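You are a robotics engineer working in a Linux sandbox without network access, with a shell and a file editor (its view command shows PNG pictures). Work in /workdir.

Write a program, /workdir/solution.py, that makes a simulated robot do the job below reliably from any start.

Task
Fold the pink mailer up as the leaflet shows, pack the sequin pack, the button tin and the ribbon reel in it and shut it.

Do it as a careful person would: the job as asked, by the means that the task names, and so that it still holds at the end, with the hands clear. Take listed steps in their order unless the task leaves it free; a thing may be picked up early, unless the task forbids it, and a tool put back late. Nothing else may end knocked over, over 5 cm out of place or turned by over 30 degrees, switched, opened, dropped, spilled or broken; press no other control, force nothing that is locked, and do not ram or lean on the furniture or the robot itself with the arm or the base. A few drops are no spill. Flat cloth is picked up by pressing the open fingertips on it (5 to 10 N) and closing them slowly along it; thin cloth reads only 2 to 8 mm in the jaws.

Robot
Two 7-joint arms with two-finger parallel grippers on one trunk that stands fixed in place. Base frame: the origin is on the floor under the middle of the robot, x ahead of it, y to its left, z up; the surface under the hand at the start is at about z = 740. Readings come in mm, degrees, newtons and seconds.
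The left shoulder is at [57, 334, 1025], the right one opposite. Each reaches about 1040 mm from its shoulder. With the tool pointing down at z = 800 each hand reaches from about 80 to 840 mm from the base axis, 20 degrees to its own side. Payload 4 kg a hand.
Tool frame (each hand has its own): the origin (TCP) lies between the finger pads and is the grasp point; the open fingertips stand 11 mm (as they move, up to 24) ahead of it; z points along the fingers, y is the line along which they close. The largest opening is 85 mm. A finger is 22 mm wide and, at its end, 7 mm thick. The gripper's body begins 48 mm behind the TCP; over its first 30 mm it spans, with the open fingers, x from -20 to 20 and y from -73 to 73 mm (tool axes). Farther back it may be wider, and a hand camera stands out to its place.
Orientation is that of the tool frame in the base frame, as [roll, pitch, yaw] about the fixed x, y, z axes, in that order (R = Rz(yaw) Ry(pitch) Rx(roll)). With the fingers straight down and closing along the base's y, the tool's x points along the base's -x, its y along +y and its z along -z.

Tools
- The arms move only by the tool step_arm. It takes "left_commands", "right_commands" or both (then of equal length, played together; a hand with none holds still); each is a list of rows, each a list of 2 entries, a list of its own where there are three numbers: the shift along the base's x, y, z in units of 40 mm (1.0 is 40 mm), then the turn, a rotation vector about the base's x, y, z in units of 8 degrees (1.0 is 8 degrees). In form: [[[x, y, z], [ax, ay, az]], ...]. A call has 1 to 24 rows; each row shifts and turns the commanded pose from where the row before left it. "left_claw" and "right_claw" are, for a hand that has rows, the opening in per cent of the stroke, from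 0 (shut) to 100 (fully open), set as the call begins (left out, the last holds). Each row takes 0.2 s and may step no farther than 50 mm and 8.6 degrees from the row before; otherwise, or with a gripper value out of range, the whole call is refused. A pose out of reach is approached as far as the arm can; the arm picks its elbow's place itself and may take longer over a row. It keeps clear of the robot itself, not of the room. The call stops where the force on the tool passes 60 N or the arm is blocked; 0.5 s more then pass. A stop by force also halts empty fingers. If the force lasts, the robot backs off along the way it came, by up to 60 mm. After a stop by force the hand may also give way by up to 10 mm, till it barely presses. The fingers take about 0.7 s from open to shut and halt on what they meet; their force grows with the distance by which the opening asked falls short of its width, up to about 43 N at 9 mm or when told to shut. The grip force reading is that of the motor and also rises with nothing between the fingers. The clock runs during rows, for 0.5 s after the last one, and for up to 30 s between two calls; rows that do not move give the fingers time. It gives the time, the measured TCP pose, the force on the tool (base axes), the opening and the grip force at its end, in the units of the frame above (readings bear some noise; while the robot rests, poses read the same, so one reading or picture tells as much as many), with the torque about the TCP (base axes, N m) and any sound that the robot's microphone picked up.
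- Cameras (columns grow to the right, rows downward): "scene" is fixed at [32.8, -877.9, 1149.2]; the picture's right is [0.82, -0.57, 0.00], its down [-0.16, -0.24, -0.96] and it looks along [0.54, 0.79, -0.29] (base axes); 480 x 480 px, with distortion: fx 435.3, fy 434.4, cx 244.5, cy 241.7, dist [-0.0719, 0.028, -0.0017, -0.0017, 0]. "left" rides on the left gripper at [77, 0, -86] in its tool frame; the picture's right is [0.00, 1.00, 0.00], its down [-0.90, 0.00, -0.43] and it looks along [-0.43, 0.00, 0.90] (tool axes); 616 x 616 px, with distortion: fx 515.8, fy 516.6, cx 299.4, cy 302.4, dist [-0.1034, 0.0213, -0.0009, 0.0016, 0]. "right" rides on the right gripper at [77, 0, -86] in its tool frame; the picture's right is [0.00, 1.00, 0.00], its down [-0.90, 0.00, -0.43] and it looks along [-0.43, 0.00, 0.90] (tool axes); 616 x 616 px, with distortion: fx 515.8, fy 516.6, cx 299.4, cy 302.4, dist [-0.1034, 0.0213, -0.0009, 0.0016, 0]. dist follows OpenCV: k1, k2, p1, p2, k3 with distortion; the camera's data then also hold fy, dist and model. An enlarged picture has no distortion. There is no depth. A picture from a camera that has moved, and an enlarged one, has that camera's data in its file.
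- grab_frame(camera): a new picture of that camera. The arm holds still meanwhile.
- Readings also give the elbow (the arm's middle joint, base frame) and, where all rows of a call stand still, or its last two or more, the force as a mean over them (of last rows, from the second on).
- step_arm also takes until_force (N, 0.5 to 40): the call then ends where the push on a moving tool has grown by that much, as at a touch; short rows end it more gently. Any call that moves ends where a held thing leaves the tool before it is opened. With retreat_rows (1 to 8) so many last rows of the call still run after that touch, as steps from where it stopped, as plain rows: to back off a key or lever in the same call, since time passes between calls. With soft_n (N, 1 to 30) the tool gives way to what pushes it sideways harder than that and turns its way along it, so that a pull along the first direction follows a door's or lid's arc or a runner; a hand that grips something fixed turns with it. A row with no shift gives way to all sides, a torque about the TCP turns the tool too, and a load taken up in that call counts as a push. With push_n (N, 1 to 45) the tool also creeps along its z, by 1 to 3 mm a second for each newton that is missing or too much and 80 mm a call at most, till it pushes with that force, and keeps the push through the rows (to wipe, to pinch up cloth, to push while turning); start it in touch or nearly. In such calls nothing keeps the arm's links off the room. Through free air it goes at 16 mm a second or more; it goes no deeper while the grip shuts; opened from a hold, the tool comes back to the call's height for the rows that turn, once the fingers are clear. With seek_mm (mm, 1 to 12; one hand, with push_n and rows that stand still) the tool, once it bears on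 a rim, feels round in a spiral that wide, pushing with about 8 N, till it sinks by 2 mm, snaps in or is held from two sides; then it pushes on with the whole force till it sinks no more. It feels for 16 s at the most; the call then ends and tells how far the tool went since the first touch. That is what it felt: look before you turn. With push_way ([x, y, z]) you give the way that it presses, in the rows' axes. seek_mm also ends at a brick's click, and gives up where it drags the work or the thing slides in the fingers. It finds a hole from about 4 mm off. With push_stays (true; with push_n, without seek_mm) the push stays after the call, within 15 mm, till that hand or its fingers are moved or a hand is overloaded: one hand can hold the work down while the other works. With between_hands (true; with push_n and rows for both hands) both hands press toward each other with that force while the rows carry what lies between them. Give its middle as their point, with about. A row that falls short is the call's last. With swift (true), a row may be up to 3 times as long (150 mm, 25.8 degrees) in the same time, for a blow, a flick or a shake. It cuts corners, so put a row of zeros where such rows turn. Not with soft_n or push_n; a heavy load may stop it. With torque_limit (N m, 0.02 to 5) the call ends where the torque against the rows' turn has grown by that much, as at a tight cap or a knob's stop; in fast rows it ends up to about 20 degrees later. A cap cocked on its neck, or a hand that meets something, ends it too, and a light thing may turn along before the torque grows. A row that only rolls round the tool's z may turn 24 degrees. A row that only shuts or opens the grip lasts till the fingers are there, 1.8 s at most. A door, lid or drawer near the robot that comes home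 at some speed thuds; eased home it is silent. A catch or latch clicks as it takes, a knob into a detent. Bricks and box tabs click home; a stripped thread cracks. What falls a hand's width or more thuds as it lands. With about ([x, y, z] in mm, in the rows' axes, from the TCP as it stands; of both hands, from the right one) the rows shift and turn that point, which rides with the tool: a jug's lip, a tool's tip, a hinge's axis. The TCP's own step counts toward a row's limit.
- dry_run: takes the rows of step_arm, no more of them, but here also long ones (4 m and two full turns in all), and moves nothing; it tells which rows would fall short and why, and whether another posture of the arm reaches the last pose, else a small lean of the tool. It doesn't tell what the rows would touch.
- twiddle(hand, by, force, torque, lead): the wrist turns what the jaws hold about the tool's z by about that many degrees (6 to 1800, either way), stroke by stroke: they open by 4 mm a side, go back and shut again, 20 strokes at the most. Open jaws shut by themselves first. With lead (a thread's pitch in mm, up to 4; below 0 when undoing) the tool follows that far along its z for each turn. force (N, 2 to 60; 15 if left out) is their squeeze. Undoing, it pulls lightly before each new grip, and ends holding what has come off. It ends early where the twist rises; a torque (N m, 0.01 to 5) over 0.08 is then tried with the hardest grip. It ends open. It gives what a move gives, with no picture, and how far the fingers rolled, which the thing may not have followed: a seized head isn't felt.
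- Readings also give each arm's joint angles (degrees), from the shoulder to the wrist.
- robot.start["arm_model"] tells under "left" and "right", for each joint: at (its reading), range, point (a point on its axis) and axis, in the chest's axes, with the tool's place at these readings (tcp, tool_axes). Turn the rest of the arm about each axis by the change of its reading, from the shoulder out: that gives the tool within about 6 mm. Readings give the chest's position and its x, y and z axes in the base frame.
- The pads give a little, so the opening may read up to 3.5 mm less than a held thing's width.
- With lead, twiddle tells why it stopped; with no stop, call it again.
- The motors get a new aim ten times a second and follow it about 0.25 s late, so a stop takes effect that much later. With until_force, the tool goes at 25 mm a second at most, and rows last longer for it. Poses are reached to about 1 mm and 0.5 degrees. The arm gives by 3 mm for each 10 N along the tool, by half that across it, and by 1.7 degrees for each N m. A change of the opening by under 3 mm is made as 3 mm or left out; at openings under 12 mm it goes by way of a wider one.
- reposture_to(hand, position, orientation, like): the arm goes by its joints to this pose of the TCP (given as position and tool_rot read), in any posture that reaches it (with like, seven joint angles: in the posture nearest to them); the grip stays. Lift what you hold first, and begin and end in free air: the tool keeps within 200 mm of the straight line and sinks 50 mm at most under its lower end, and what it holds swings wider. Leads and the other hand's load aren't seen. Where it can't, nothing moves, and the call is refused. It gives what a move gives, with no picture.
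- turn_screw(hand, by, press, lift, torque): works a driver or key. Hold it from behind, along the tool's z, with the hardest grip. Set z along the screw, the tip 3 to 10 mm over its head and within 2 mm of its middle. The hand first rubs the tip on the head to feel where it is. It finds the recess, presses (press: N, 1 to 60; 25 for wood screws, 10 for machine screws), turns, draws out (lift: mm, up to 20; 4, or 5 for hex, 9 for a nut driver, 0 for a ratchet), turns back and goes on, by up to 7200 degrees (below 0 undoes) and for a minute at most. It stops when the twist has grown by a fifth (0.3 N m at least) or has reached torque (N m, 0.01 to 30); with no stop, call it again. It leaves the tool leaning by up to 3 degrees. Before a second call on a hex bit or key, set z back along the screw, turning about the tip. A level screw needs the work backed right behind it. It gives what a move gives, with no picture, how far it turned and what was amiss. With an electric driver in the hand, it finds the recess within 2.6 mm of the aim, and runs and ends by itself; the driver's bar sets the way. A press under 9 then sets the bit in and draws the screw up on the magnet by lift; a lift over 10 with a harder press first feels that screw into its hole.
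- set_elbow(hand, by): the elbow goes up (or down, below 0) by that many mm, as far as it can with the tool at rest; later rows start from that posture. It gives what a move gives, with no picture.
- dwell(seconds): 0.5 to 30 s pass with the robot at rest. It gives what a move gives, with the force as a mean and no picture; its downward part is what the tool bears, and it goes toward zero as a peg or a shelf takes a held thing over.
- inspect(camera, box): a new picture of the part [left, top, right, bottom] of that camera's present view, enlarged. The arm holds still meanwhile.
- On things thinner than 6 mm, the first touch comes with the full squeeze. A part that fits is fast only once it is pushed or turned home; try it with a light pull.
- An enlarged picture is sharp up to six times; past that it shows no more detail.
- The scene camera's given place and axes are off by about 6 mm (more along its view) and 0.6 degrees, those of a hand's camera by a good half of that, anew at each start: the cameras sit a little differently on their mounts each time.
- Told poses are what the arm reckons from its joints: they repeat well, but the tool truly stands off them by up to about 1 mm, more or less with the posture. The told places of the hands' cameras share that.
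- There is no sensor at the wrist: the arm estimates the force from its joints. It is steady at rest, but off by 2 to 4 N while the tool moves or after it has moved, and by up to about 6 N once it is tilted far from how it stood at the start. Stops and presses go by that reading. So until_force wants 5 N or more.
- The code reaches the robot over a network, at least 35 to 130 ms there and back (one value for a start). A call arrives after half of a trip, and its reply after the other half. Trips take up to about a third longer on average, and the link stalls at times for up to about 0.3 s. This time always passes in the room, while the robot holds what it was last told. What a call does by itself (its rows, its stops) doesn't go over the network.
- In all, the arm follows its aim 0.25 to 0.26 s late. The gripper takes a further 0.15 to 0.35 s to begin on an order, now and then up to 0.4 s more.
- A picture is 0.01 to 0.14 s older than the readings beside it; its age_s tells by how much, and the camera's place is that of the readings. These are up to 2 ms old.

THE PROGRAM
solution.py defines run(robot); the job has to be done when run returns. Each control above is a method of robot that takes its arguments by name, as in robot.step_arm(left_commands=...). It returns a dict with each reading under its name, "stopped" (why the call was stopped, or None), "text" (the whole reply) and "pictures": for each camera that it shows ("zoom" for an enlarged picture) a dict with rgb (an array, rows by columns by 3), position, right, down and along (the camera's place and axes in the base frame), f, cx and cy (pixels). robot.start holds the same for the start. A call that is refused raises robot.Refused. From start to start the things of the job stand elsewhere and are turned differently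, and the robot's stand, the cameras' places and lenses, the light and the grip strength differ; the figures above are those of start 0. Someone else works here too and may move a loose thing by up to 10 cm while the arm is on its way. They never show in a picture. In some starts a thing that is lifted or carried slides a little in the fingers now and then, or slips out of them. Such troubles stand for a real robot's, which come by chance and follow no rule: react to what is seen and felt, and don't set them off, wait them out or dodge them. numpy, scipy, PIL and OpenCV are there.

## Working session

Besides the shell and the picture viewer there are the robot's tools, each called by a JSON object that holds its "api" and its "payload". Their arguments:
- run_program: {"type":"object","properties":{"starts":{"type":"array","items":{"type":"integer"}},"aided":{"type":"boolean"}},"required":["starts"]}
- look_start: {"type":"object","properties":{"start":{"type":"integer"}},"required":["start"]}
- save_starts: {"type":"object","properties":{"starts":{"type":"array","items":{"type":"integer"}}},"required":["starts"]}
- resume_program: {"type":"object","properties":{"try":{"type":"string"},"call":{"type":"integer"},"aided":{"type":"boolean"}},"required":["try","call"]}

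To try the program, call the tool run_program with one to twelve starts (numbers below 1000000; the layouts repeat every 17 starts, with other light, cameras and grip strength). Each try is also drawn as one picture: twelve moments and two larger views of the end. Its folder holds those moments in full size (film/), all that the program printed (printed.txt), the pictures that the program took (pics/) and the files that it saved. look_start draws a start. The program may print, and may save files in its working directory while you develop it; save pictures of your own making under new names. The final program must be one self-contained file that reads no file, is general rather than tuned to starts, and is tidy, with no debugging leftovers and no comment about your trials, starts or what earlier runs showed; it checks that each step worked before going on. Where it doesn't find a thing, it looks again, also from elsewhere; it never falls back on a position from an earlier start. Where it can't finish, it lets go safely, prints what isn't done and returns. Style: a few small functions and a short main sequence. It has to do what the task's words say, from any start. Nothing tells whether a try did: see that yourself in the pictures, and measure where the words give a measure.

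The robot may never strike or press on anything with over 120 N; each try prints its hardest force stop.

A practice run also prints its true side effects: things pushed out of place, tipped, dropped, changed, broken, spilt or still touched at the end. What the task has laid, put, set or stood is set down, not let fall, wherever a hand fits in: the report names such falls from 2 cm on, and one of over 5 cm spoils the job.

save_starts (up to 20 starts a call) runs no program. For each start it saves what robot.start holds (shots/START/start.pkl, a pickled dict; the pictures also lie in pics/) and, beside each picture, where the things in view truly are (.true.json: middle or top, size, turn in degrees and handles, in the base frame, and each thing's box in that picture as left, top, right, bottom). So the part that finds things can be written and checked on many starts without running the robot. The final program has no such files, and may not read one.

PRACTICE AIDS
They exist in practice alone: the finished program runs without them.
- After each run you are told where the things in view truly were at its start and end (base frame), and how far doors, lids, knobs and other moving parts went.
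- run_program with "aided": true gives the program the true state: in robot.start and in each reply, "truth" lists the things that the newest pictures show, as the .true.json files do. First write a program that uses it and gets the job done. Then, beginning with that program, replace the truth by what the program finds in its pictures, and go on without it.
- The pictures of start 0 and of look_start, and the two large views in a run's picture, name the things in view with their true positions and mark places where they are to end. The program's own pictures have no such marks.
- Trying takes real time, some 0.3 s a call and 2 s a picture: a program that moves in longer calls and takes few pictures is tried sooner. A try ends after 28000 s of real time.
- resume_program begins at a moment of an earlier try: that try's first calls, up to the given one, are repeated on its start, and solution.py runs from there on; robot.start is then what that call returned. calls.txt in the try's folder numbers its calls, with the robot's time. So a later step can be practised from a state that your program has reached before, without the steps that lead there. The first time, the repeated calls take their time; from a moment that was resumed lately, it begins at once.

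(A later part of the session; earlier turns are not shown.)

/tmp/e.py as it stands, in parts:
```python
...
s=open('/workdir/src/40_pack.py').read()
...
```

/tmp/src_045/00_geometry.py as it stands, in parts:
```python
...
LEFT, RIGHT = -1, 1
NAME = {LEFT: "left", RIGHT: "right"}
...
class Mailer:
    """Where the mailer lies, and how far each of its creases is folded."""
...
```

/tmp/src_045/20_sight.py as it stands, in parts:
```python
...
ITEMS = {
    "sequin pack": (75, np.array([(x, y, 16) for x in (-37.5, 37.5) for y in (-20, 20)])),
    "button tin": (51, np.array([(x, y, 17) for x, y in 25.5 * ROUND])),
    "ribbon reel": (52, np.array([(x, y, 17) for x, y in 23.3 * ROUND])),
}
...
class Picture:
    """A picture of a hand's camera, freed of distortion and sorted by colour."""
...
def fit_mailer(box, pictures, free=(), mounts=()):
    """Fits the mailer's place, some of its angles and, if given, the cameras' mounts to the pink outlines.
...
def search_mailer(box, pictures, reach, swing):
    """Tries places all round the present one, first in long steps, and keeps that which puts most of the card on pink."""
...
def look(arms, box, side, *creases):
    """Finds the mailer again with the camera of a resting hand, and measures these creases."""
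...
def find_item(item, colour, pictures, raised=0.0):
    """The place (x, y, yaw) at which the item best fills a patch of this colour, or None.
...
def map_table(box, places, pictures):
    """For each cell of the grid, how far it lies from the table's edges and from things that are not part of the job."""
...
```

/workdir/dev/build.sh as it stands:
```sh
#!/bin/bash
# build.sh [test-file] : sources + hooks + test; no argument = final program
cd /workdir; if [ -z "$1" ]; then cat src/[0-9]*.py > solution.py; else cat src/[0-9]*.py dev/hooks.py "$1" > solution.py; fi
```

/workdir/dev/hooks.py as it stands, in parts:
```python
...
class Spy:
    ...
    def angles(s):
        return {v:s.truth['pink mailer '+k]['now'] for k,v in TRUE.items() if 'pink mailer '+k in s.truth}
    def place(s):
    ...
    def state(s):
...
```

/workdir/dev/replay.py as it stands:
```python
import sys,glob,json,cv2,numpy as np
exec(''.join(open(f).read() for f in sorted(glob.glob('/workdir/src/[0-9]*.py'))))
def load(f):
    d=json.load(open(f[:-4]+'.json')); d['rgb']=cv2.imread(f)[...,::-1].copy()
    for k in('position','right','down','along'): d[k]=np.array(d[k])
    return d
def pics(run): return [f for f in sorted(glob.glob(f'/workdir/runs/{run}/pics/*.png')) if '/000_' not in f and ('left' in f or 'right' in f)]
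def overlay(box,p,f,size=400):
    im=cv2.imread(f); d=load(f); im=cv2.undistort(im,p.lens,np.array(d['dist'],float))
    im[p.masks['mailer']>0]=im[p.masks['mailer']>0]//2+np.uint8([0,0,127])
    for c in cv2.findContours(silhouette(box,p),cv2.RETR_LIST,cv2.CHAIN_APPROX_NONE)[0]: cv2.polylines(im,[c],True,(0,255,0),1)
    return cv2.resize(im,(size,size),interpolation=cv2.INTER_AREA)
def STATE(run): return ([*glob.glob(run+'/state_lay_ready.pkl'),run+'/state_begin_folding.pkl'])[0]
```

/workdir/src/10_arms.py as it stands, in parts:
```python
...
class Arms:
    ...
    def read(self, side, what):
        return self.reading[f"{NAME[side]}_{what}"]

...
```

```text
truly, parts that move: pink mailer right inner wall turns from 90 (shut) to 0 (open) degrees: 0 at the start, 0 to 109.8 on the way, 88.8 at the end; pink mailer right wall top turns from 90 (shut) to 0 (open) degrees: 0 at the start, -0.4 to 97.6 on the way, 90.5 at the end; pink mailer right back ear turns from 90 (shut) to 0 (open) degrees: 0 at the start, -14.3 to 137.8 on the way, 89.5 at the end; pink mailer left inner wall turns from 90 (shut) to 0 (open) degrees: 0 at the start, 0 to 109.8 on the way, 86.2 at the end; pink mailer left wall top turns from 90 (shut) to 0 (open) degrees: 0 at the start, -0.3 to 99 on the way, 93.9 at the end; pink mailer left outer wall turns from 90 (shut) to 0 (open) degrees: -0 at the start, -0 to 90.5 on the way, 89.6 at the end; pink mailer right outer wall turns from 90 (shut) to 0 (open) degrees: -0 at the start, -0.2 to 90.4 on the way, 89.6 at the end; pink mailer left front ear turns from 90 (shut) to 0 (open) degrees: -0 at the start, -22.3 to 141.5 on the way, 89.5 at the end
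The mailer is folded, packed and shut.

start 65: the program ran to its end; ended at 787 s after 465 calls; force stops 0; side effects: none; picture: runs/045_start65/film.png
truly, at the start (base frame, mm): pink mailer middle [470.0, 36.0, 741.0], turned -60.0 degrees; sequin pack middle [475.0, 312.0, 748.0], turned 57.0 degrees; pink mailer inside top [473.0, 38.0, 743.0], turned -60.0 degrees; button tin middle [443.0, -291.0, 748.0], turned 111.0 degrees; ribbon reel middle [395.0, -147.0, 748.0], turned -130.0 degrees; pink mailer left back ear middle [486.0, 186.0, 741.0], turned to 0.0 degrees (shut 90.0, open 0.0); pink mailer left lid wing middle [570.0, 222.0, 741.0], turned to 0.0 degrees (shut 90.0, open 0.0); pink mailer right inner wall middle [570.0, -136.0, 741.0], turned to 0.0 degrees (shut 90.0, open 0.0); pink mailer right wall top middle [553.0, -106.0, 741.0], turned to 0.0 degrees (shut 90.0, open 0.0); pink mailer right front ear middle [454.0, -113.0, 741.0], turned to -0.0 degrees (shut 90.0, open 0.0); pink mailer left wall top middle [387.0, 179.0, 741.0], turned to 0.0 degrees (shut 90.0, open 0.0); pink mailer left inner wall middle [370.0, 208.0, 741.0], turned to 0.0 degrees (shut 90.0, open 0.0); pink mailer left outer wall middle [404.0, 148.0, 741.0], turned to -0.0 degrees (shut 90.0, open 0.0); pink mailer right outer wall middle [535.0, -76.0, 741.0], turned to -0.0 degrees (shut 90.0, open 0.0); pink mailer back wall middle [548.0, 82.0, 741.0], turned to -0.0 degrees (shut 90.0, open 0.0); pink mailer lid middle [625.0, 127.0, 741.0], turned to -0.0 degrees (shut 90.0, open 0.0)
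truly, at the end (base frame, mm): pink mailer middle [472.0, 121.0, 741.0], turned -87.0 degrees; pink mailer right wall top middle [477.0, 26.0, 804.0], turned to 91.4 degrees (shut 90.0, open 0.0); pink mailer left wall top middle [467.0, 216.0, 804.0], turned to 94.0 degrees (shut 90.0, open 0.0); pink mailer right outer wall middle [477.0, 23.0, 773.0], turned to 89.6 degrees (shut 90.0, open 0.0); pink mailer right lid wing middle [477.0, 34.0, 779.0], turned to 89.0 degrees (shut 90.0, open 0.0); pink mailer left outer wall middle [467.0, 220.0, 773.0], turned to 89.6 degrees (shut 90.0, open 0.0); pink mailer left lid wing middle [468.0, 209.0, 779.0], turned to 88.1 degrees (shut 90.0, open 0.0); pink mailer right inner wall middle [477.0, 30.0, 773.0], turned to 87.9 degrees (shut 90.0, open 0.0); pink mailer left inner wall middle [467.0, 213.0, 773.0], turned to 86.2 degrees (shut 90.0, open 0.0); pink mailer left front ear middle [434.0, 214.0, 772.0], turned to 89.5 degrees (shut 90.0, open 0.0); pink mailer lid middle [472.0, 121.0, 802.0], turned to 91.2 degrees (shut 90.0, open 0.0); pink mailer front wall middle [413.0, 118.0, 773.0], turned to 89.3 degrees (shut 90.0, open 0.0); pink mailer tuck flap middle [416.0, 118.0, 772.0], turned to 88.4 degrees (shut 90.0, open 0.0); pink mailer back wall middle [530.0, 124.0, 773.0], turned to 91.1 degrees (shut 90.0, open 0.0); leaflet middle [787.0, -248.0, 873.0], turned -98.0 degrees
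truly, parts that move: pink mailer left back ear turns from 90 (shut) to 0 (open) degrees: 0 at the start, -16.9 to 140 on the way, 89.5 at the end; pink mailer left lid wing turns from 90 (shut) to 0 (open) degrees: 0 at the start, -11.7 to 141 on the way, 88.1 at the end; pink mailer right inner wall turns from 90 (shut) to 0 (open) degrees: 0 at the start, 0 to 106.3 on the way, 87.9 at the end; pink mailer right wall top turns from 90 (shut) to 0 (open) degrees: 0 at the start, -0.2 to 98.4 on the way, 91.4 at the end; pink mailer right front ear turns from 90 (shut) to 0 (open) degrees: -0 at the start, -22.3 to 142.2 on the way, 89.5 at the end; pink mailer left wall top turns from 90 (shut) to 0 (open) degrees: 0 at the start, -0.4 to 99.2 on the way, 94 at the end; pink mailer left inner wall turns from 90 (shut) to 0 (open) degrees: 0 at the start, 0 to 106.1 on the way, 86.2 at the end; pink mailer left outer wall turns from 90 (shut) to 0 (open) degrees: -0 at the start, -0 to 90.5 on the way, 89.6 at the end
The mailer is folded, packed and shut.

start 67: the program ran to its end; ended at 709 s after 400 calls; force stops 0; side effects: none; picture: runs/045_start67/film.png
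truly, at the start (base frame, mm): pink mailer middle [511.0, 93.0, 741.0], turned -108.0 degrees; sequin pack middle [467.0, 370.0, 748.0], turned 110.0 degrees; pink mailer inside top [515.0, 91.0, 743.0], turned -108.0 degrees; button tin middle [361.0, -182.0, 748.0], turned -154.0 degrees; ribbon reel middle [467.0, -316.0, 748.0], turned -16.0 degrees; pink mailer left wall top middle [564.0, 249.0, 741.0], turned to 0.0 degrees (shut 90.0, open 0.0); pink mailer right inner wall middle [449.0, -96.0, 741.0], turned to 0.0 degrees (shut 90.0, open 0.0); pink mailer left front ear middle [465.0, 236.0, 741.0], turned to -0.0 degrees (shut 90.0, open 0.0); pink mailer left outer wall middle [553.0, 216.0, 741.0], turned to -0.0 degrees (shut 90.0, open 0.0); pink mailer left inner wall middle [574.0, 282.0, 741.0], turned to 0.0 degrees (shut 90.0, open 0.0); pink mailer right wall top middle [459.0, -64.0, 741.0], turned to 0.0 degrees (shut 90.0, open 0.0); pink mailer right back ear middle [558.0, -51.0, 741.0], turned to 0.0 degrees (shut 90.0, open 0.0); pink mailer right outer wall middle [470.0, -31.0, 741.0], turned to -0.0 degrees (shut 90.0, open 0.0); pink mailer right lid wing middle [648.0, -69.0, 741.0], turned to 0.0 degrees (shut 90.0, open 0.0); pink mailer left back ear middle [634.0, 179.0, 741.0], turned to 0.0 degrees (shut 90.0, open 0.0); pink mailer front wall middle [426.0, 121.0, 741.0], turned to 0.0 degrees (shut 90.0, open 0.0)
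truly, at the end (base frame, mm): pink mailer right wall top middle [479.0, 21.0, 805.0], turned to 90.4 degrees (shut 90.0, open 0.0); pink mailer left wall top middle [480.0, 211.0, 804.0], turned to 94.0 degrees (shut 90.0, open 0.0); pink mailer right outer wall middle [479.0, 18.0, 773.0], turned to 89.6 degrees (shut 90.0, open 0.0); pink mailer right lid wing middle [479.0, 29.0, 779.0], turned to 89.0 degrees (shut 90.0, open 0.0); pink mailer left outer wall middle [480.0, 215.0, 773.0], turned to 89.6 degrees (shut 90.0, open 0.0); pink mailer right inner wall middle [479.0, 25.0, 773.0], turned to 88.9 degrees (shut 90.0, open 0.0); pink mailer left lid wing middle [480.0, 204.0, 779.0], turned to 88.0 degrees (shut 90.0, open 0.0); pink mailer left front ear middle [447.0, 211.0, 772.0], turned to 89.5 degrees (shut 90.0, open 0.0); pink mailer left inner wall middle [480.0, 208.0, 773.0], turned to 86.2 degrees (shut 90.0, open 0.0); pink mailer lid middle [480.0, 116.0, 802.0], turned to 91.2 degrees (shut 90.0, open 0.0); pink mailer front wall middle [420.0, 116.0, 773.0], turned to 89.3 degrees (shut 90.0, open 0.0); pink mailer tuck flap middle [423.0, 116.0, 772.0], turned to 88.4 degrees (shut 90.0, open 0.0); pink mailer back wall middle [538.0, 116.0, 773.0], turned to 91.1 degrees (shut 90.0, open 0.0); leaflet middle [747.0, -305.0, 873.0], turned -100.0 degrees
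truly, parts that move: pink mailer left wall top turns from 90 (shut) to 0 (open) degrees: 0 at the start, -0.1 to 98.8 on the way, 94 at the end; pink mailer right inner wall turns from 90 (shut) to 0 (open) degrees: 0 at the start, 0 to 109.7 on the way, 88.9 at the end; pink mailer left front ear turns from 90 (shut) to 0 (open) degrees: -0 at the start, -21.5 to 142.2 on the way, 89.5 at the end; pink mailer left outer wall turns from 90 (shut) to 0 (open) degrees: -0 at the start, -0 to 90.5 on the way, 89.6 at the end; pink mailer left inner wall turns from 90 (shut) to 0 (open) degrees: 0 at the start, 0 to 110.2 on the way, 86.2 at the end; pink mailer right wall top turns from 90 (shut) to 0 (open) degrees: 0 at the start, -0.5 to 96.8 on the way, 90.4 at the end; pink mailer right back ear turns from 90 (shut) to 0 (open) degrees: 0 at the start, -13.9 to 135.9 on the way, 89.5 at the end; pink mailer right outer wall turns from 90 (shut) to 0 (open) degrees: -0 at the start, -0.2 to 90.4 on the way, 89.6 at the end
The mailer is folded, packed and shut.

start 68: the program ran to its end; ended at 717 s after 400 calls; force stops 0; side effects: none; picture: runs/045_start68/film.png
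truly, at the start (base frame, mm): pink mailer middle [502.0, 138.0, 741.0], turned -97.0 degrees; sequin pack middle [353.0, 313.0, 748.0], turned 96.0 degrees; pink mailer inside top [506.0, 138.0, 743.0], turned -97.0 degrees; button tin middle [445.0, -260.0, 748.0], turned -128.0 degrees; ribbon reel middle [389.0, -141.0, 748.0], turned -46.0 degrees; pink mailer right inner wall middle [478.0, -59.0, 741.0], turned to 0.0 degrees (shut 90.0, open 0.0); pink mailer right wall top middle [482.0, -25.0, 741.0], turned to 0.0 degrees (shut 90.0, open 0.0); pink mailer right outer wall middle [487.0, 9.0, 741.0], turned to -0.0 degrees (shut 90.0, open 0.0); pink mailer right back ear middle [576.0, 7.0, 741.0], turned to 0.0 degrees (shut 90.0, open 0.0); leaflet middle [679.0, -352.0, 873.0], turned -82.0 degrees; pink mailer right lid wing middle [668.0, 7.0, 741.0], turned to 0.0 degrees (shut 90.0, open 0.0); pink mailer left wall top middle [522.0, 302.0, 741.0], turned to 0.0 degrees (shut 90.0, open 0.0); pink mailer left inner wall middle [526.0, 336.0, 741.0], turned to 0.0 degrees (shut 90.0, open 0.0); pink mailer right front ear middle [399.0, 29.0, 741.0], turned to -0.0 degrees (shut 90.0, open 0.0); pink mailer left outer wall middle [518.0, 267.0, 741.0], turned to -0.0 degrees (shut 90.0, open 0.0); pink mailer left front ear middle [428.0, 269.0, 741.0], turned to -0.0 degrees (shut 90.0, open 0.0)
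truly, at the end (base frame, mm): pink mailer right wall top middle [480.0, 63.0, 805.0], turned to 90.2 degrees (shut 90.0, open 0.0); pink mailer left wall top middle [482.0, 253.0, 804.0], turned to 93.9 degrees (shut 90.0, open 0.0); pink mailer right outer wall middle [480.0, 60.0, 773.0], turned to 89.6 degrees (shut 90.0, open 0.0); pink mailer right lid wing middle [481.0, 71.0, 779.0], turned to 89.0 degrees (shut 90.0, open 0.0); pink mailer right inner wall middle [480.0, 67.0, 773.0], turned to 89.1 degrees (shut 90.0, open 0.0); pink mailer left outer wall middle [482.0, 257.0, 773.0], turned to 89.6 degrees (shut 90.0, open 0.0); pink mailer left lid wing middle [482.0, 246.0, 779.0], turned to 88.1 degrees (shut 90.0, open 0.0); pink mailer left front ear middle [449.0, 254.0, 772.0], turned to 89.5 degrees (shut 90.0, open 0.0); pink mailer left inner wall middle [482.0, 250.0, 773.0], turned to 86.3 degrees (shut 90.0, open 0.0); pink mailer lid middle [481.0, 158.0, 802.0], turned to 91.2 degrees (shut 90.0, open 0.0); pink mailer front wall middle [422.0, 159.0, 773.0], turned to 89.3 degrees (shut 90.0, open 0.0); pink mailer tuck flap middle [425.0, 159.0, 772.0], turned to 88.4 degrees (shut 90.0, open 0.0); pink mailer back wall middle [539.0, 158.0, 773.0], turned to 91.1 degrees (shut 90.0, open 0.0); leaflet middle [679.0, -352.0, 873.0], turned -82.0 degrees
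truly, parts that move: pink mailer right inner wall turns from 90 (shut) to 0 (open) degrees: 0 at the start, 0 to 108.5 on the way, 89.1 at the end; pink mailer right wall top turns from 90 (shut) to 0 (open) degrees: 0 at the start, -0.4 to 95.4 on the way, 90.2 at the end; pink mailer right outer wall turns from 90 (shut) to 0 (open) degrees: -0 at the start, -1.1 to 90.4 on the way, 89.6 at the end; pink mailer right back ear turns from 90 (shut) to 0 (open) degrees: 0 at the start, -16 to 139.6 on the way, 89.5 at the end; pink mailer right lid wing turns from 90 (shut) to 0 (open) degrees: 0 at the start, 0 to 152.1 on the way, 89 at the end; pink mailer left wall top turns from 90 (shut) to 0 (open) degrees: 0 at the start, -0.4 to 99.2 on the way, 93.9 at the end; pink mailer left inner wall turns from 90 (shut) to 0 (open) degrees: 0 at the start, 0 to 105.6 on the way, 86.3 at the end; pink mailer right front ear turns from 90 (shut) to 0 (open) degrees: -0 at the start, -23.6 to 141.6 on the way, 89.5 at the end
The mailer is folded, packed and shut.

start 69: the program ran to its end; ended at 765 s after 410 calls; force stops 1, the hardest at 60 N; side effects: none; picture: runs/045_start69/film.png
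truly, at the start (base frame, mm): pink mailer middle [551.0, 77.0, 741.0], turned 165.0 degrees; sequin pack middle [450.0, 492.0, 748.0], turned -110.0 degrees; pink mailer inside top [550.0, 73.0, 743.0], turned 165.0 degrees; button tin middle [433.0, -359.0, 748.0], turned -130.0 degrees; ribbon reel middle [392.0, -248.0, 748.0], turned 143.0 degrees; pink mailer lid middle [505.0, -96.0, 741.0], turned to -0.0 degrees (shut 90.0, open 0.0); pink mailer tuck flap middle [483.0, -179.0, 741.0], turned to -0.0 degrees (shut 90.0, open 0.0); pink mailer left lid wing middle [612.0, -125.0, 741.0], turned to 0.0 degrees (shut 90.0, open 0.0); pink mailer right front ear middle [456.0, 194.0, 741.0], turned to -0.0 degrees (shut 90.0, open 0.0); pink mailer back wall middle [528.0, -10.0, 741.0], turned to -0.0 degrees (shut 90.0, open 0.0); pink mailer right lid wing middle [398.0, -69.0, 741.0], turned to 0.0 degrees (shut 90.0, open 0.0); pink mailer front wall middle [574.0, 164.0, 741.0], turned to 0.0 degrees (shut 90.0, open 0.0); pink mailer left back ear middle [645.0, -40.0, 741.0], turned to 0.0 degrees (shut 90.0, open 0.0); pink mailer right outer wall middle [425.0, 110.0, 741.0], turned to -0.0 degrees (shut 90.0, open 0.0); pink mailer right wall top middle [391.0, 119.0, 741.0], turned to 0.0 degrees (shut 90.0, open 0.0); leaflet middle [770.0, -274.0, 873.0], turned -93.0 degrees
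truly, at the end (base frame, mm): pink mailer right wall top middle [476.0, 27.0, 804.0], turned to 91.8 degrees (shut 90.0, open 0.0); pink mailer left wall top middle [481.0, 217.0, 804.0], turned to 94.0 degrees (shut 90.0, open 0.0); pink mailer right outer wall middle [475.0, 23.0, 773.0], turned to 89.6 degrees (shut 90.0, open 0.0); pink mailer right lid wing middle [476.0, 34.0, 779.0], turned to 89.0 degrees (shut 90.0, open 0.0); pink mailer left outer wall middle [481.0, 220.0, 773.0], turned to 89.6 degrees (shut 90.0, open 0.0); pink mailer left lid wing middle [482.0, 210.0, 779.0], turned to 88.1 degrees (shut 90.0, open 0.0); pink mailer right inner wall middle [476.0, 31.0, 773.0], turned to 87.5 degrees (shut 90.0, open 0.0); pink mailer left inner wall middle [481.0, 214.0, 773.0], turned to 86.2 degrees (shut 90.0, open 0.0); pink mailer lid middle [479.0, 122.0, 802.0], turned to 91.2 degrees (shut 90.0, open 0.0); pink mailer front wall middle [419.0, 124.0, 773.0], turned to 89.3 degrees (shut 90.0, open 0.0); pink mailer tuck flap middle [422.0, 124.0, 772.0], turned to 88.4 degrees (shut 90.0, open 0.0); pink mailer back wall middle [537.0, 120.0, 773.0], turned to 91.1 degrees (shut 90.0, open 0.0); leaflet middle [770.0, -274.0, 873.0], turned -93.0 degrees
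truly, parts that move: pink mailer lid turns from 90 (shut) to 0 (open) degrees: -0 at the start, -3.1 to 91.2 on the way, 91.2 at the end; pink mailer tuck flap turns from 90 (shut) to 0 (open) degrees: -0 at the start, -0.3 to 111 on the way, 88.4 at the end; pink mailer left lid wing turns from 90 (shut) to 0 (open) degrees: 0 at the start, -11.3 to 142.5 on the way, 88.1 at the end; pink mailer right front ear turns from 90 (shut) to 0 (open) degrees: -0 at the start, -24.7 to 142 on the way, 89.5 at the end; pink mailer back wall turns from 90 (shut) to 0 (open) degrees: -0 at the start, -0 to 91.1 on the way, 91.1 at the end; pink mailer right lid wing turns from 90 (shut) to 0 (open) degrees: 0 at the start, 0 to 152.5 on the way, 89 at the end; pink mailer front wall turns from 90 (shut) to 0 (open) degrees: 0 at the start, 0 to 145.3 on the way, 89.3 at the end; pink mailer left back ear turns from 90 (shut) to 0 (open) degrees: 0 at the start, -13 to 139.6 on the way, 89.5 at the end
The mailer is folded, packed and shut.
```

```bash
cd /workdir; wc -l runs/045_start59/calls.txt; sed -n 385,470p runs/045_start59/calls.txt | cut -c1-230; ls runs/045_start59/pics | grep png | tail -24 | tr '\n' ' '
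```

```text
539 runs/045_start59/calls.txt
385 645.2 s step_arm
386 646.0 s step_arm
387 649.7 s step_arm
388 650.4 s step_arm
389 652.0 s reposture_to
390 652.1 s grab_frame
391 652.4 s grab_frame
392 652.5 s grab_frame
393 655.9 s step_arm
394 656.9 s step_arm
395 658.6 s step_arm
396 659.3 s step_arm
397 659.4 s grab_frame
398 665.2 s step_arm
399 666.2 s step_arm
400 667.5 s step_arm
401 669.5 s step_arm
402 673.2 s step_arm
403 674.7 s dwell
404 676.6 s step_arm
405 678.3 s step_arm
406 680.6 s step_arm
407 684.0 s step_arm
408 685.4 s step_arm
409 686.9 s reposture_to
410 687.0 s grab_frame
411 689.0 s step_arm
412 693.2 s step_arm
413 698.7 s dwell
414 700.2 s step_arm
415 701.2 s step_arm
416 702.5 s step_arm
417 703.8 s step_arm
418 703.8 s grab_frame
419 706.1 s step_arm
420 709.8 s step_arm
421 711.1 s step_arm
422 711.9 s reposture_to
423 711.9 s grab_frame
424 716.4 s step_arm
425 718.1 s step_arm
426 718.1 s grab_frame
427 720.3 s step_arm
428 724.5 s step_arm
429 730.0 s dwell
430 731.5 s step_arm
431 733.2 s step_arm
432 734.6 s step_arm
433 735.8 s step_arm
434 736.5 s reposture_to
435 736.6 s grab_frame
436 739.8 s step_arm
437 742.1 s step_arm
438 745.2 s step_arm
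439 747.9 s step_arm
440 749.6 s step_arm
441 751.4 s step_arm
442 754.2 s step_arm
443 756.1 s step_arm
444 757.5 s step_arm
445 758.6 s step_arm
446 761.5 s step_arm
447 762.9 s step_arm
448 764.2 s reposture_to
449 767.1 s step_arm
450 767.8 s step_arm
451 769.1 s reposture_to
452 769.2 s grab_frame
453 773.4 s step_arm
454 775.1 s step_arm
455 775.2 s grab_frame
456 778.1 s step_arm
457 780.5 s step_arm
458 783.9 s step_arm
459 785.8 s step_arm
460 788.0 s step_arm
461 789.1 s step_arm
462 790.4 s step_arm
463 791.6 s step_arm
464 794.9 s step_arm
465 796.3 s step_arm
466 798.2 s reposture_to
467 801.8 s step_arm
468 803.0 s step_arm
469 805.2 s reposture_to
470 805.3 s grab_frame
411_left.png 412_right.png 416_left.png 419_right.png 425_left.png 438_left.png 439_left.png 440_right.png 445_left.png 459_left.png 468_left.png 473_right.png 476_right.png 485_right.png 503_right.png 506_right.png 522_right.png 525_right.png 541_right.png 544_right.png 564_left.png 571_right.png 574_right.png 594_left.png 
```

View /workdir/runs/045_start59/film.png

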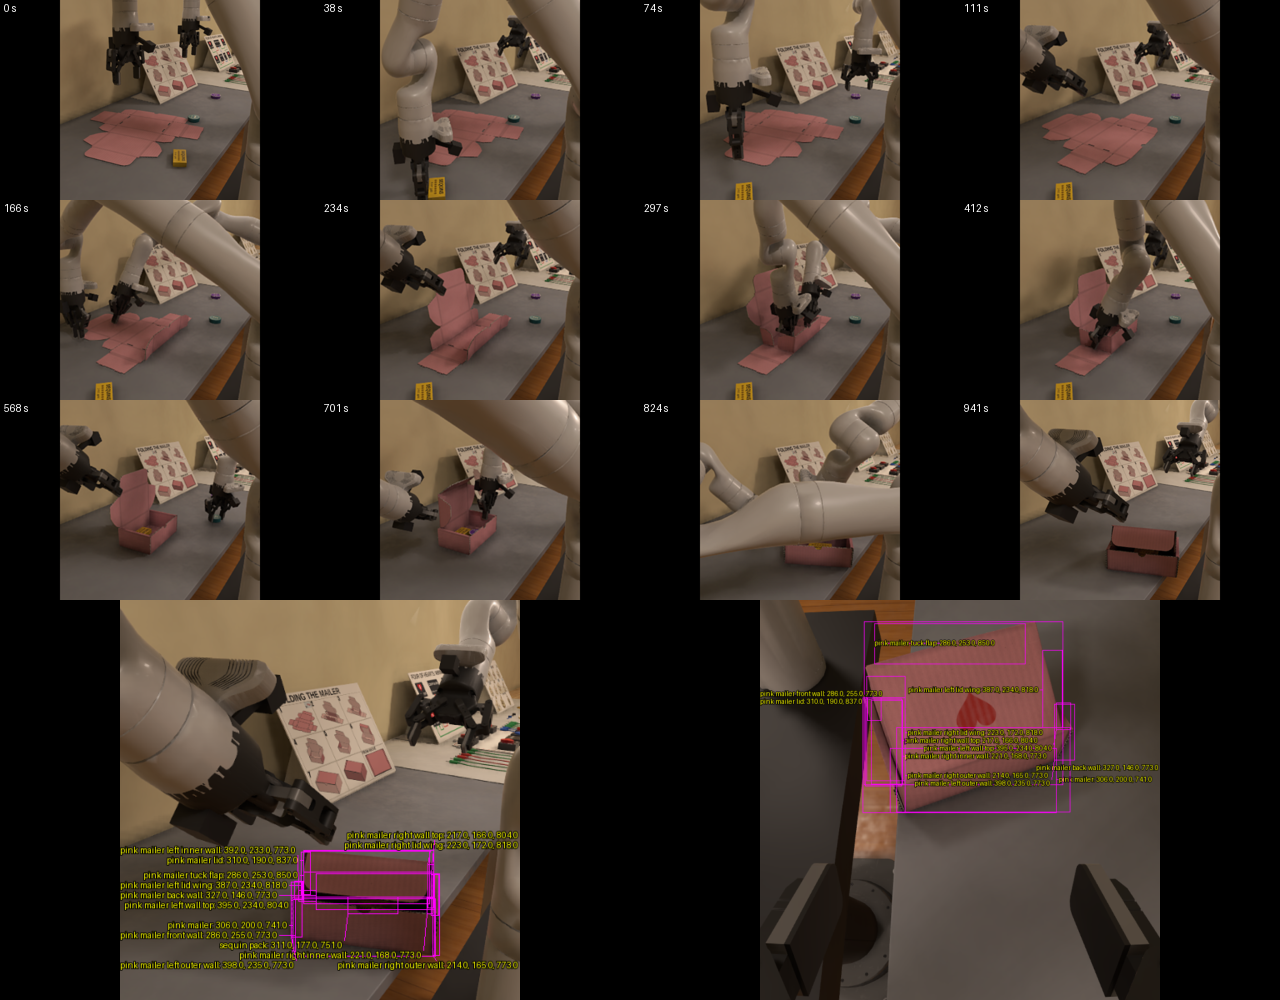

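```bash
cd /workdir; cat > dev/mkstate.py <<'E'
# mkstate.py RUN x y yaw 'angles dict' -> /tmp/state.pkl (mounts and room from the survey pictures of a final-build run)
import pickle
exec(open('/workdir/dev/replay.py').read())
run=sys.argv[1]; fs=pics(run)[:6]; mounts={s:np.zeros(6) for s in NAME}
P=[Picture(load(f),mounts[LEFT if 'left' in f else RIGHT]) for f in fs]
box=Mailer(520,0,0); search_mailer(box,P,260,180); fit_mailer(box,P); print(fit_mailer(box,P,mounts=list(mounts.values())),box.place)
places={i:find_item(i,i,P) for i in ITEMS}; room=map_table(box,places,P)
box.angles.update(eval(sys.argv[5]))
pickle.dump(dict(room=room,places=places,place=np.array(sys.argv[2:5],float),angles=box.angles,mounts=mounts),open(sys.argv[6] if len(sys.argv)>6 else '/tmp/state.pkl','wb')); print(mounts)
E
python3 dev/mkstate.py 045_start59 480 110 -90 "{**{f'{n} {p}':90 for n in ('left','right') for p in ('outer','top','inner','front ear','back ear')},'front':89,'back':90,'tuck':55,'left wing':82}" /workdir/dev/state59.pkl
python3 - <<'E'
import cv2,numpy as np
d='/workdir/runs/045_start59/pics/'
fs=['468_left','473_right','476_right','485_right','503_right','506_right','522_right','525_right']
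ims=[cv2.resize(cv2.imread(d+f+'.png'),(400,400)) for f in fs]
for i,f in zip(ims,fs): cv2.putText(i,f,(5,20),0,0.6,(0,255,255),2)
cv2.imwrite('/tmp/o.png',np.vstack([np.hstack(ims[:4]),np.hstack(ims[4:])]))
E
cat dev/t8.py | head -0; echo "G.update(skip='shut_lid',state='/workdir/dev/state59.pkl')" > dev/resume.txt; dev/build.sh dev/t8.py
```

```text
0.8783321941216679 [563.11842898  42.73334676  11.10343738]
{-1: array([ 0.01280244,  1.96781932,  2.28293667, -0.21543653, -0.07891268,
       -0.34408533]), 1: array([  0.84519406, -10.39333421,   1.95567205,  -0.58200104,
         0.1759184 ,  -0.12870738])}
```

View /tmp/o.png

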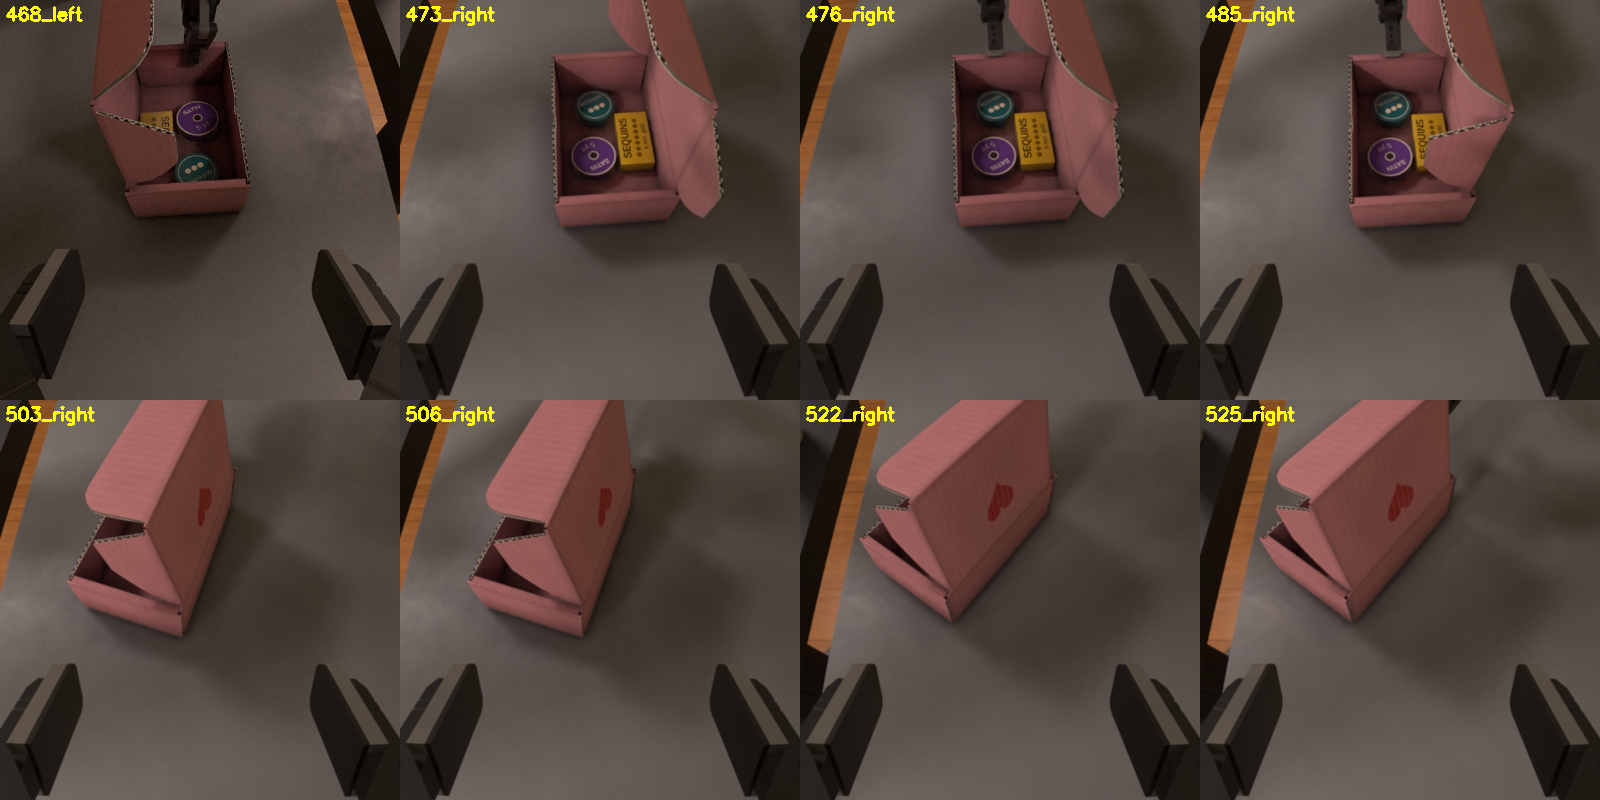

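{"api": "resume_program", "payload": {"try": "045_start59", "call": 422, "aided": true}}

```text
start 59: the program ran to its end; ended at 767 s after 31 calls; force stops 0; side effects: none; picture: runs/046_start59/film.png
truly, at the start (base frame, mm): pink mailer middle [564.0, 41.0, 741.0], turned 11.0 degrees; sequin pack middle [321.0, 197.0, 748.0], turned 119.0 degrees; pink mailer inside top [563.0, 45.0, 743.0], turned 11.0 degrees; button tin middle [415.0, -100.0, 748.0], turned -73.0 degrees; ribbon reel middle [446.0, -438.0, 748.0], turned -155.0 degrees; pink mailer lid middle [530.0, 218.0, 741.0], turned to -0.0 degrees (shut 90.0, open 0.0); pink mailer left lid wing middle [421.0, 197.0, 741.0], turned to 0.0 degrees (shut 90.0, open 0.0); pink mailer tuck flap middle [514.0, 301.0, 741.0], turned to -0.0 degrees (shut 90.0, open 0.0); pink mailer back wall middle [547.0, 130.0, 741.0], turned to -0.0 degrees (shut 90.0, open 0.0); pink mailer left back ear middle [428.0, 106.0, 741.0], turned to 0.0 degrees (shut 90.0, open 0.0); pink mailer right lid wing middle [638.0, 239.0, 741.0], turned to 0.0 degrees (shut 90.0, open 0.0); pink mailer left front ear middle [462.0, -69.0, 741.0], turned to -0.0 degrees (shut 90.0, open 0.0); pink mailer right back ear middle [666.0, 152.0, 741.0], turned to 0.0 degrees (shut 90.0, open 0.0); pink mailer front wall middle [581.0, -47.0, 741.0], turned to 0.0 degrees (shut 90.0, open 0.0); pink mailer left outer wall middle [436.0, 17.0, 741.0], turned to -0.0 degrees (shut 90.0, open 0.0); pink mailer left wall top middle [402.0, 10.0, 741.0], turned to 0.0 degrees (shut 90.0, open 0.0)
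truly, at the end (base frame, mm): pink mailer middle [476.0, 127.0, 741.0], turned -88.0 degrees; pink mailer right wall top middle [478.0, 32.0, 804.0], turned to 91.6 degrees (shut 90.0, open 0.0); pink mailer left wall top middle [473.0, 222.0, 804.0], turned to 94.2 degrees (shut 90.0, open 0.0); pink mailer right outer wall middle [479.0, 29.0, 773.0], turned to 89.6 degrees (shut 90.0, open 0.0); pink mailer right lid wing middle [479.0, 40.0, 779.0], turned to 89.0 degrees (shut 90.0, open 0.0); pink mailer left outer wall middle [473.0, 226.0, 773.0], turned to 89.6 degrees (shut 90.0, open 0.0); pink mailer right inner wall middle [478.0, 36.0, 773.0], turned to 87.8 degrees (shut 90.0, open 0.0); pink mailer left lid wing middle [474.0, 215.0, 779.0], turned to 87.9 degrees (shut 90.0, open 0.0); pink mailer left inner wall middle [473.0, 219.0, 773.0], turned to 86.1 degrees (shut 90.0, open 0.0); pink mailer left front ear middle [440.0, 221.0, 772.0], turned to 89.5 degrees (shut 90.0, open 0.0); pink mailer lid middle [476.0, 127.0, 802.0], turned to 91.1 degrees (shut 90.0, open 0.0); pink mailer front wall middle [416.0, 126.0, 773.0], turned to 89.2 degrees (shut 90.0, open 0.0); pink mailer tuck flap middle [419.0, 126.0, 772.0], turned to 88.4 degrees (shut 90.0, open 0.0); pink mailer back wall middle [534.0, 129.0, 773.0], turned to 91.1 degrees (shut 90.0, open 0.0); leaflet middle [725.0, -395.0, 873.0], turned -92.0 degrees
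truly, parts that move: pink mailer lid turns from 90 (shut) to 0 (open) degrees: -0 at the start, -2.8 to 91.2 on the way, 91.1 at the end; pink mailer left lid wing turns from 90 (shut) to 0 (open) degrees: 0 at the start, -11.6 to 139.1 on the way, 87.9 at the end; pink mailer tuck flap turns from 90 (shut) to 0 (open) degrees: -0 at the start, -0.6 to 119.5 on the way, 88.4 at the end; pink mailer back wall turns from 90 (shut) to 0 (open) degrees: -0 at the start, -0 to 92 on the way, 91.1 at the end; pink mailer left back ear turns from 90 (shut) to 0 (open) degrees: 0 at the start, -16.1 to 135.4 on the way, 89.5 at the end; pink mailer right lid wing turns from 90 (shut) to 0 (open) degrees: 0 at the start, 0 to 153.1 on the way, 89 at the end; pink mailer left front ear turns from 90 (shut) to 0 (open) degrees: -0 at the start, -24.4 to 140.3 on the way, 89.5 at the end; pink mailer right back ear turns from 90 (shut) to 0 (open) degrees: 0 at the start, -16.1 to 144.4 on the way, 89.5 at the end
The mailer is folded, packed and shut.
```

```bash
cd /workdir; cut -c1-250 runs/046_start59/log.txt; cat dev/fake.py | head -40; cat runs/045_start59/pics/485_right.json
```

```text
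STAGE shut_lid after call 0
1 look M479,131,741,-86,0 tuck=53 Lt=92 Li=88 Lo=90 Lw=79 Lfe=90 Rt=92 Ri=88 Ro=90 Rfe=90
  SEEN 481,133,-86 err 1.2,2.2,-0.2 tuck=55/53
2 pin_wall t716 l(-101,-11,72) F0,2,-2 w6.5 r(208,-32,235) F-1,0,0 F=90 B=90 lid=-1 Lbe=90
3 pin_wall t718 l(-96,-10,61) F-10,-3,30 
4 look 
  SEEN 481,133,-86 err 1.6,1.9,-0.2
5 fold_wing t719 r(160,86,133) F-0,0,1 w0.0 M480,131,741,-86,0 Lt=92
6 fold_wing t724 r(64,35,103) F2,-1,0 M479,130,741,-86,0 lid=-3 Rw=153 Rbe=90
7 fold_wing t729 Rw=151
8 fold_wing t731 r(107,31,103) F-1,2,0 Rw=88
9 fold_wing t732 r(165,24,140) F-0,0,0 lid=-1
10 rest t734 r(209,-30,235) F-1,0,-0 
11 rest t735 r(209,-30,234) F-0,1,0 w85.1 
12 rest t736 r(209,-29,235) F-0,0,1 
13 look 
  SEEN 481,131,-87 err 2.1,1.3,-0.1 Rw=85/88
14 lower_lid t739 r(-10,61,226) F0,1,-0 w36.7 
15 lower_lid t741 r(-11,51,174) F1,-2,6 M479,129,741,-86,0 lid=2 tuck=100
16 lower_lid t744 l(-95,-11,61) F-4,-0,27 r(-11,-29,100) F1,-2,3 M476,127,741,-88,0 lid=55 tuck=120 Lt=94 Li=86 Lw=89
17 lower_lid t746 r(-11,-38,80) F-2,1,2 lid=69 tuck=116
18 lower_lid t748 r(-10,-62,81) F-1,-1,-0 w85.1 lid=71 tuck=103
19 lower_lid t749 r(-11,-68,61) F0,0,1 lid=91 tuck=88
20 shut_lid t753 
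21 ease_off t754 r(-11,-68,96) F-1,-0,-2 
22 rest t756 r(208,-27,235) F0,1,0 B=91
23 rest t757 r(208,-27,235) F0,1,0 w85.1 
24 rest t758 r(209,-27,235) F-0,-0,0 
25 ease_off t759 l(-95,-12,84) F0,1,-2 
26 rest t763 l(-211,-3,236) F2,2,-2 
27 rest t764 l(-211,-3,235) F1,1,-2 w85.1 
28 rest t765 l(-210,-2,235) F-0,3,-1 
29 rest t766 l(-210,-3,235) F-0,3,-1 
30 rest t767 l(-210,-3,235) F-0,3,-1 w85.1 
31 look 
  SEEN 475,128,-88 err -0.7,1.1,0.0 lid=91/91 tuck=90/88
  ITEMS sequin pack:-74,-152/-3,34,11 y92 t0 button tin:224,-67/-54,-11,11 y28 t0 ribbon reel:566,-46/21,-17,11 y-153 t0
END 31 3 cpu s
"""kinematic stand-in for the robot: reach, joint margins, hand-hand gap"""
import sys,os,pickle,numpy as np
sys.path.insert(0,'/workdir/dev'); import geo
from scipy.spatial.transform import Rotation as Rot
def caller():
    fr=sys._getframe(2)
    while fr.f_code.co_name in ('call','lead','move','move_both','wait','grip','settle','<listcomp>'): fr=fr.f_back
    return fr.f_code.co_name
class Refused(Exception): pass
class Fake:
    Refused=Refused
    def __init__(s,start,place):
        d=pickle.load(open(f'/workdir/shots/{start}/start.pkl','rb')); s.place=place
        s.q={h:np.array(d[h+'_joint angles'],float) for h in ('left','right')}; s.w={h:85. for h in s.q}; s.t=0
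        s.cmd={h:geo.fk(h,s.q[h])[:2] for h in s.q}; s.start=s.reply(); s.start['pictures']=d['pictures']; s.verbose=False; s.bad=[]; s.worst={}; s.gaps=True; s.trace=[]
    def reply(s,text=''):
        r={'stopped':None,'text':text,'time':s.t}
        for h in s.q:
            p,R=geo.fk(h,s.q[h])[:2]
            r.update({h+'_position':p,h+'_tool_rot':Rot.from_matrix(R).as_euler('xyz',degrees=True),h+'_force':np.zeros(3),h+'_gripper_width':s.w[h],h+'_joint angles':s.q[h].copy()})
        return r
    def step_arm(s,**kw):
        H=[h for h in s.q if h+'_commands' in kw]; notes={}
        for h in H:
            if h+'_claw' in kw: assert 0<=kw[h+'_claw']<=100.001; s.w[h]=kw[h+'_claw']*.85
        N=len(kw[H[0]+'_commands']); assert 1<=N<=24
        for i in range(N):
            for h in H:
                d,a=map(np.array,kw[h+'_commands'][i]); assert np.linalg.norm(d)*40<=50 and np.linalg.norm(a)*8<=8.6
                p,R=s.cmd[h]; s.cmd[h]=p+40*d,Rot.from_rotvec(a*8,degrees=True).as_matrix()@R
                q,e,ea=geo.ik(h,s.q[h],*s.cmd[h]); dq=np.abs(q-s.q[h]).max(); s.q[h]=q
                if e>1 or ea>1: notes[h+' SHORT']=max(notes.get(h+' SHORT',0),round(e+ea))
                m=geo.margin(h,q)
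                s.worst[h]=min(s.worst.get(h,99),m.min()-e-ea)
                if m.min()<8: k=f'{h} j{m.argmin()+1}'; notes[k]=min(notes.get(k,99),round(m.min()))
                if dq>25: notes[h+' fast']=max(notes.get(h+' fast',0),round(dq))
                P=geo.fk(h,q)[2]
                if P[3:,2].min()<740+62: notes[h+' low']=round(P[3:,2].min()-740)
            if s.gaps and (i%2==0 or i==N-1):
                a,b=[(*s.cmd[h],s.w[h]) for h in s.q]
{"position": [466.2, -102.5, 1096.7], "right": [1.0, 0.0011, 0.0028], "down": [0.0021, -0.9089, -0.4171], "along": [0.0021, 0.4171, -0.9088], "f": 515.8, "cx": 299.4, "cy": 302.4, "fy": 516.6, "dist": [-0.1034, 0.0213, -0.0009, 0.0016, 0], "model": "radial", "age_s": 0.093}
```

```bash
cd /workdir; cat > /tmp/v3.py <<'E'
import pickle
exec(open('/workdir/dev/replay.py').read())
st=pickle.load(open('/workdir/dev/state59.pkl','rb'))
d='/workdir/runs/045_start59/pics/'
box=Mailer(478,128,-88); box.angles=dict(st['angles']); box.angles.update({'tuck':0,'left wing':4})
class A:
    def picture(s,side): 
        s.p=Picture(load(d+s.f+'.png'),st['mounts'][side]); return s.p
    def move(s,*a,**k): print('MOVE')
a=A(); ims=[]
for f,cre,upd in (('438_left',(),{}),('445_left',('tuck',),{}),('459_left',('tuck',),{'tuck':55}),('468_left',('left wing',),{'left wing':84}),('473_right',('lid','tuck'),{}),('476_right',(),{}),('485_right',('right wing',),{'right wing':84}),('503_right',('lid','tuck'),{'lid':60,'tuck':90})):
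    a.f=f; box.angles.update(upd); look(a,box,LEFT if 'left' in f else RIGHT,*cre)
    print(f,box.place.round(1),{k:round(box.angles[k],1) for k in('front','back','lid','tuck','left wing','right wing')}); ims.append(overlay(box,a.p,d+f+'.png'))
cv2.imwrite('/tmp/o.png',np.vstack([np.hstack(ims[:4]),np.hstack(ims[4:])]))
E
python3 /tmp/v3.py
```

```text
438_left [478.5 129.4 -85.8] {'front': np.float64(89.3), 'back': np.float64(89.9), 'lid': 0.0, 'tuck': 0, 'left wing': 4, 'right wing': 0.0}
445_left [478.1 131.6 -85.3] {'front': np.float64(89.6), 'back': np.float64(89.7), 'lid': 0.0, 'tuck': np.float64(0.4), 'left wing': 4, 'right wing': 0.0}
459_left [479.1 133.2 -85.4] {'front': np.float64(89.8), 'back': np.float64(90.6), 'lid': 0.0, 'tuck': np.float64(53.1), 'left wing': 4, 'right wing': 0.0}
468_left [478.7 133.2 -85.5] {'front': np.float64(89.6), 'back': np.float64(89.4), 'lid': 0.0, 'tuck': np.float64(53.1), 'left wing': np.float64(83.7), 'right wing': 0.0}
473_right [480.5 133.4 -86. ] {'front': np.float64(89.5), 'back': np.float64(90.2), 'lid': np.float64(-1.6), 'tuck': np.float64(53.7), 'left wing': np.float64(83.7), 'right wing': 0.0}
476_right [480.9 133.  -86. ] {'front': np.float64(89.2), 'back': np.float64(90.3), 'lid': np.float64(-1.6), 'tuck': np.float64(53.7), 'left wing': np.float64(83.7), 'right wing': 0.0}
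485_right [481.  131.3 -86.7] {'front': np.float64(89.0), 'back': np.float64(90.2), 'lid': np.float64(-1.6), 'tuck': np.float64(53.7), 'left wing': np.float64(83.7), 'right wing': np.float64(85.9)}
503_right [ 429.   128.3 -108. ] {'front': np.float64(88.8), 'back': np.float64(91.5), 'lid': np.float64(10.4), 'tuck': np.float64(84.3), 'left wing': np.float64(83.7), 'right wing': np.float64(85.9)}
```

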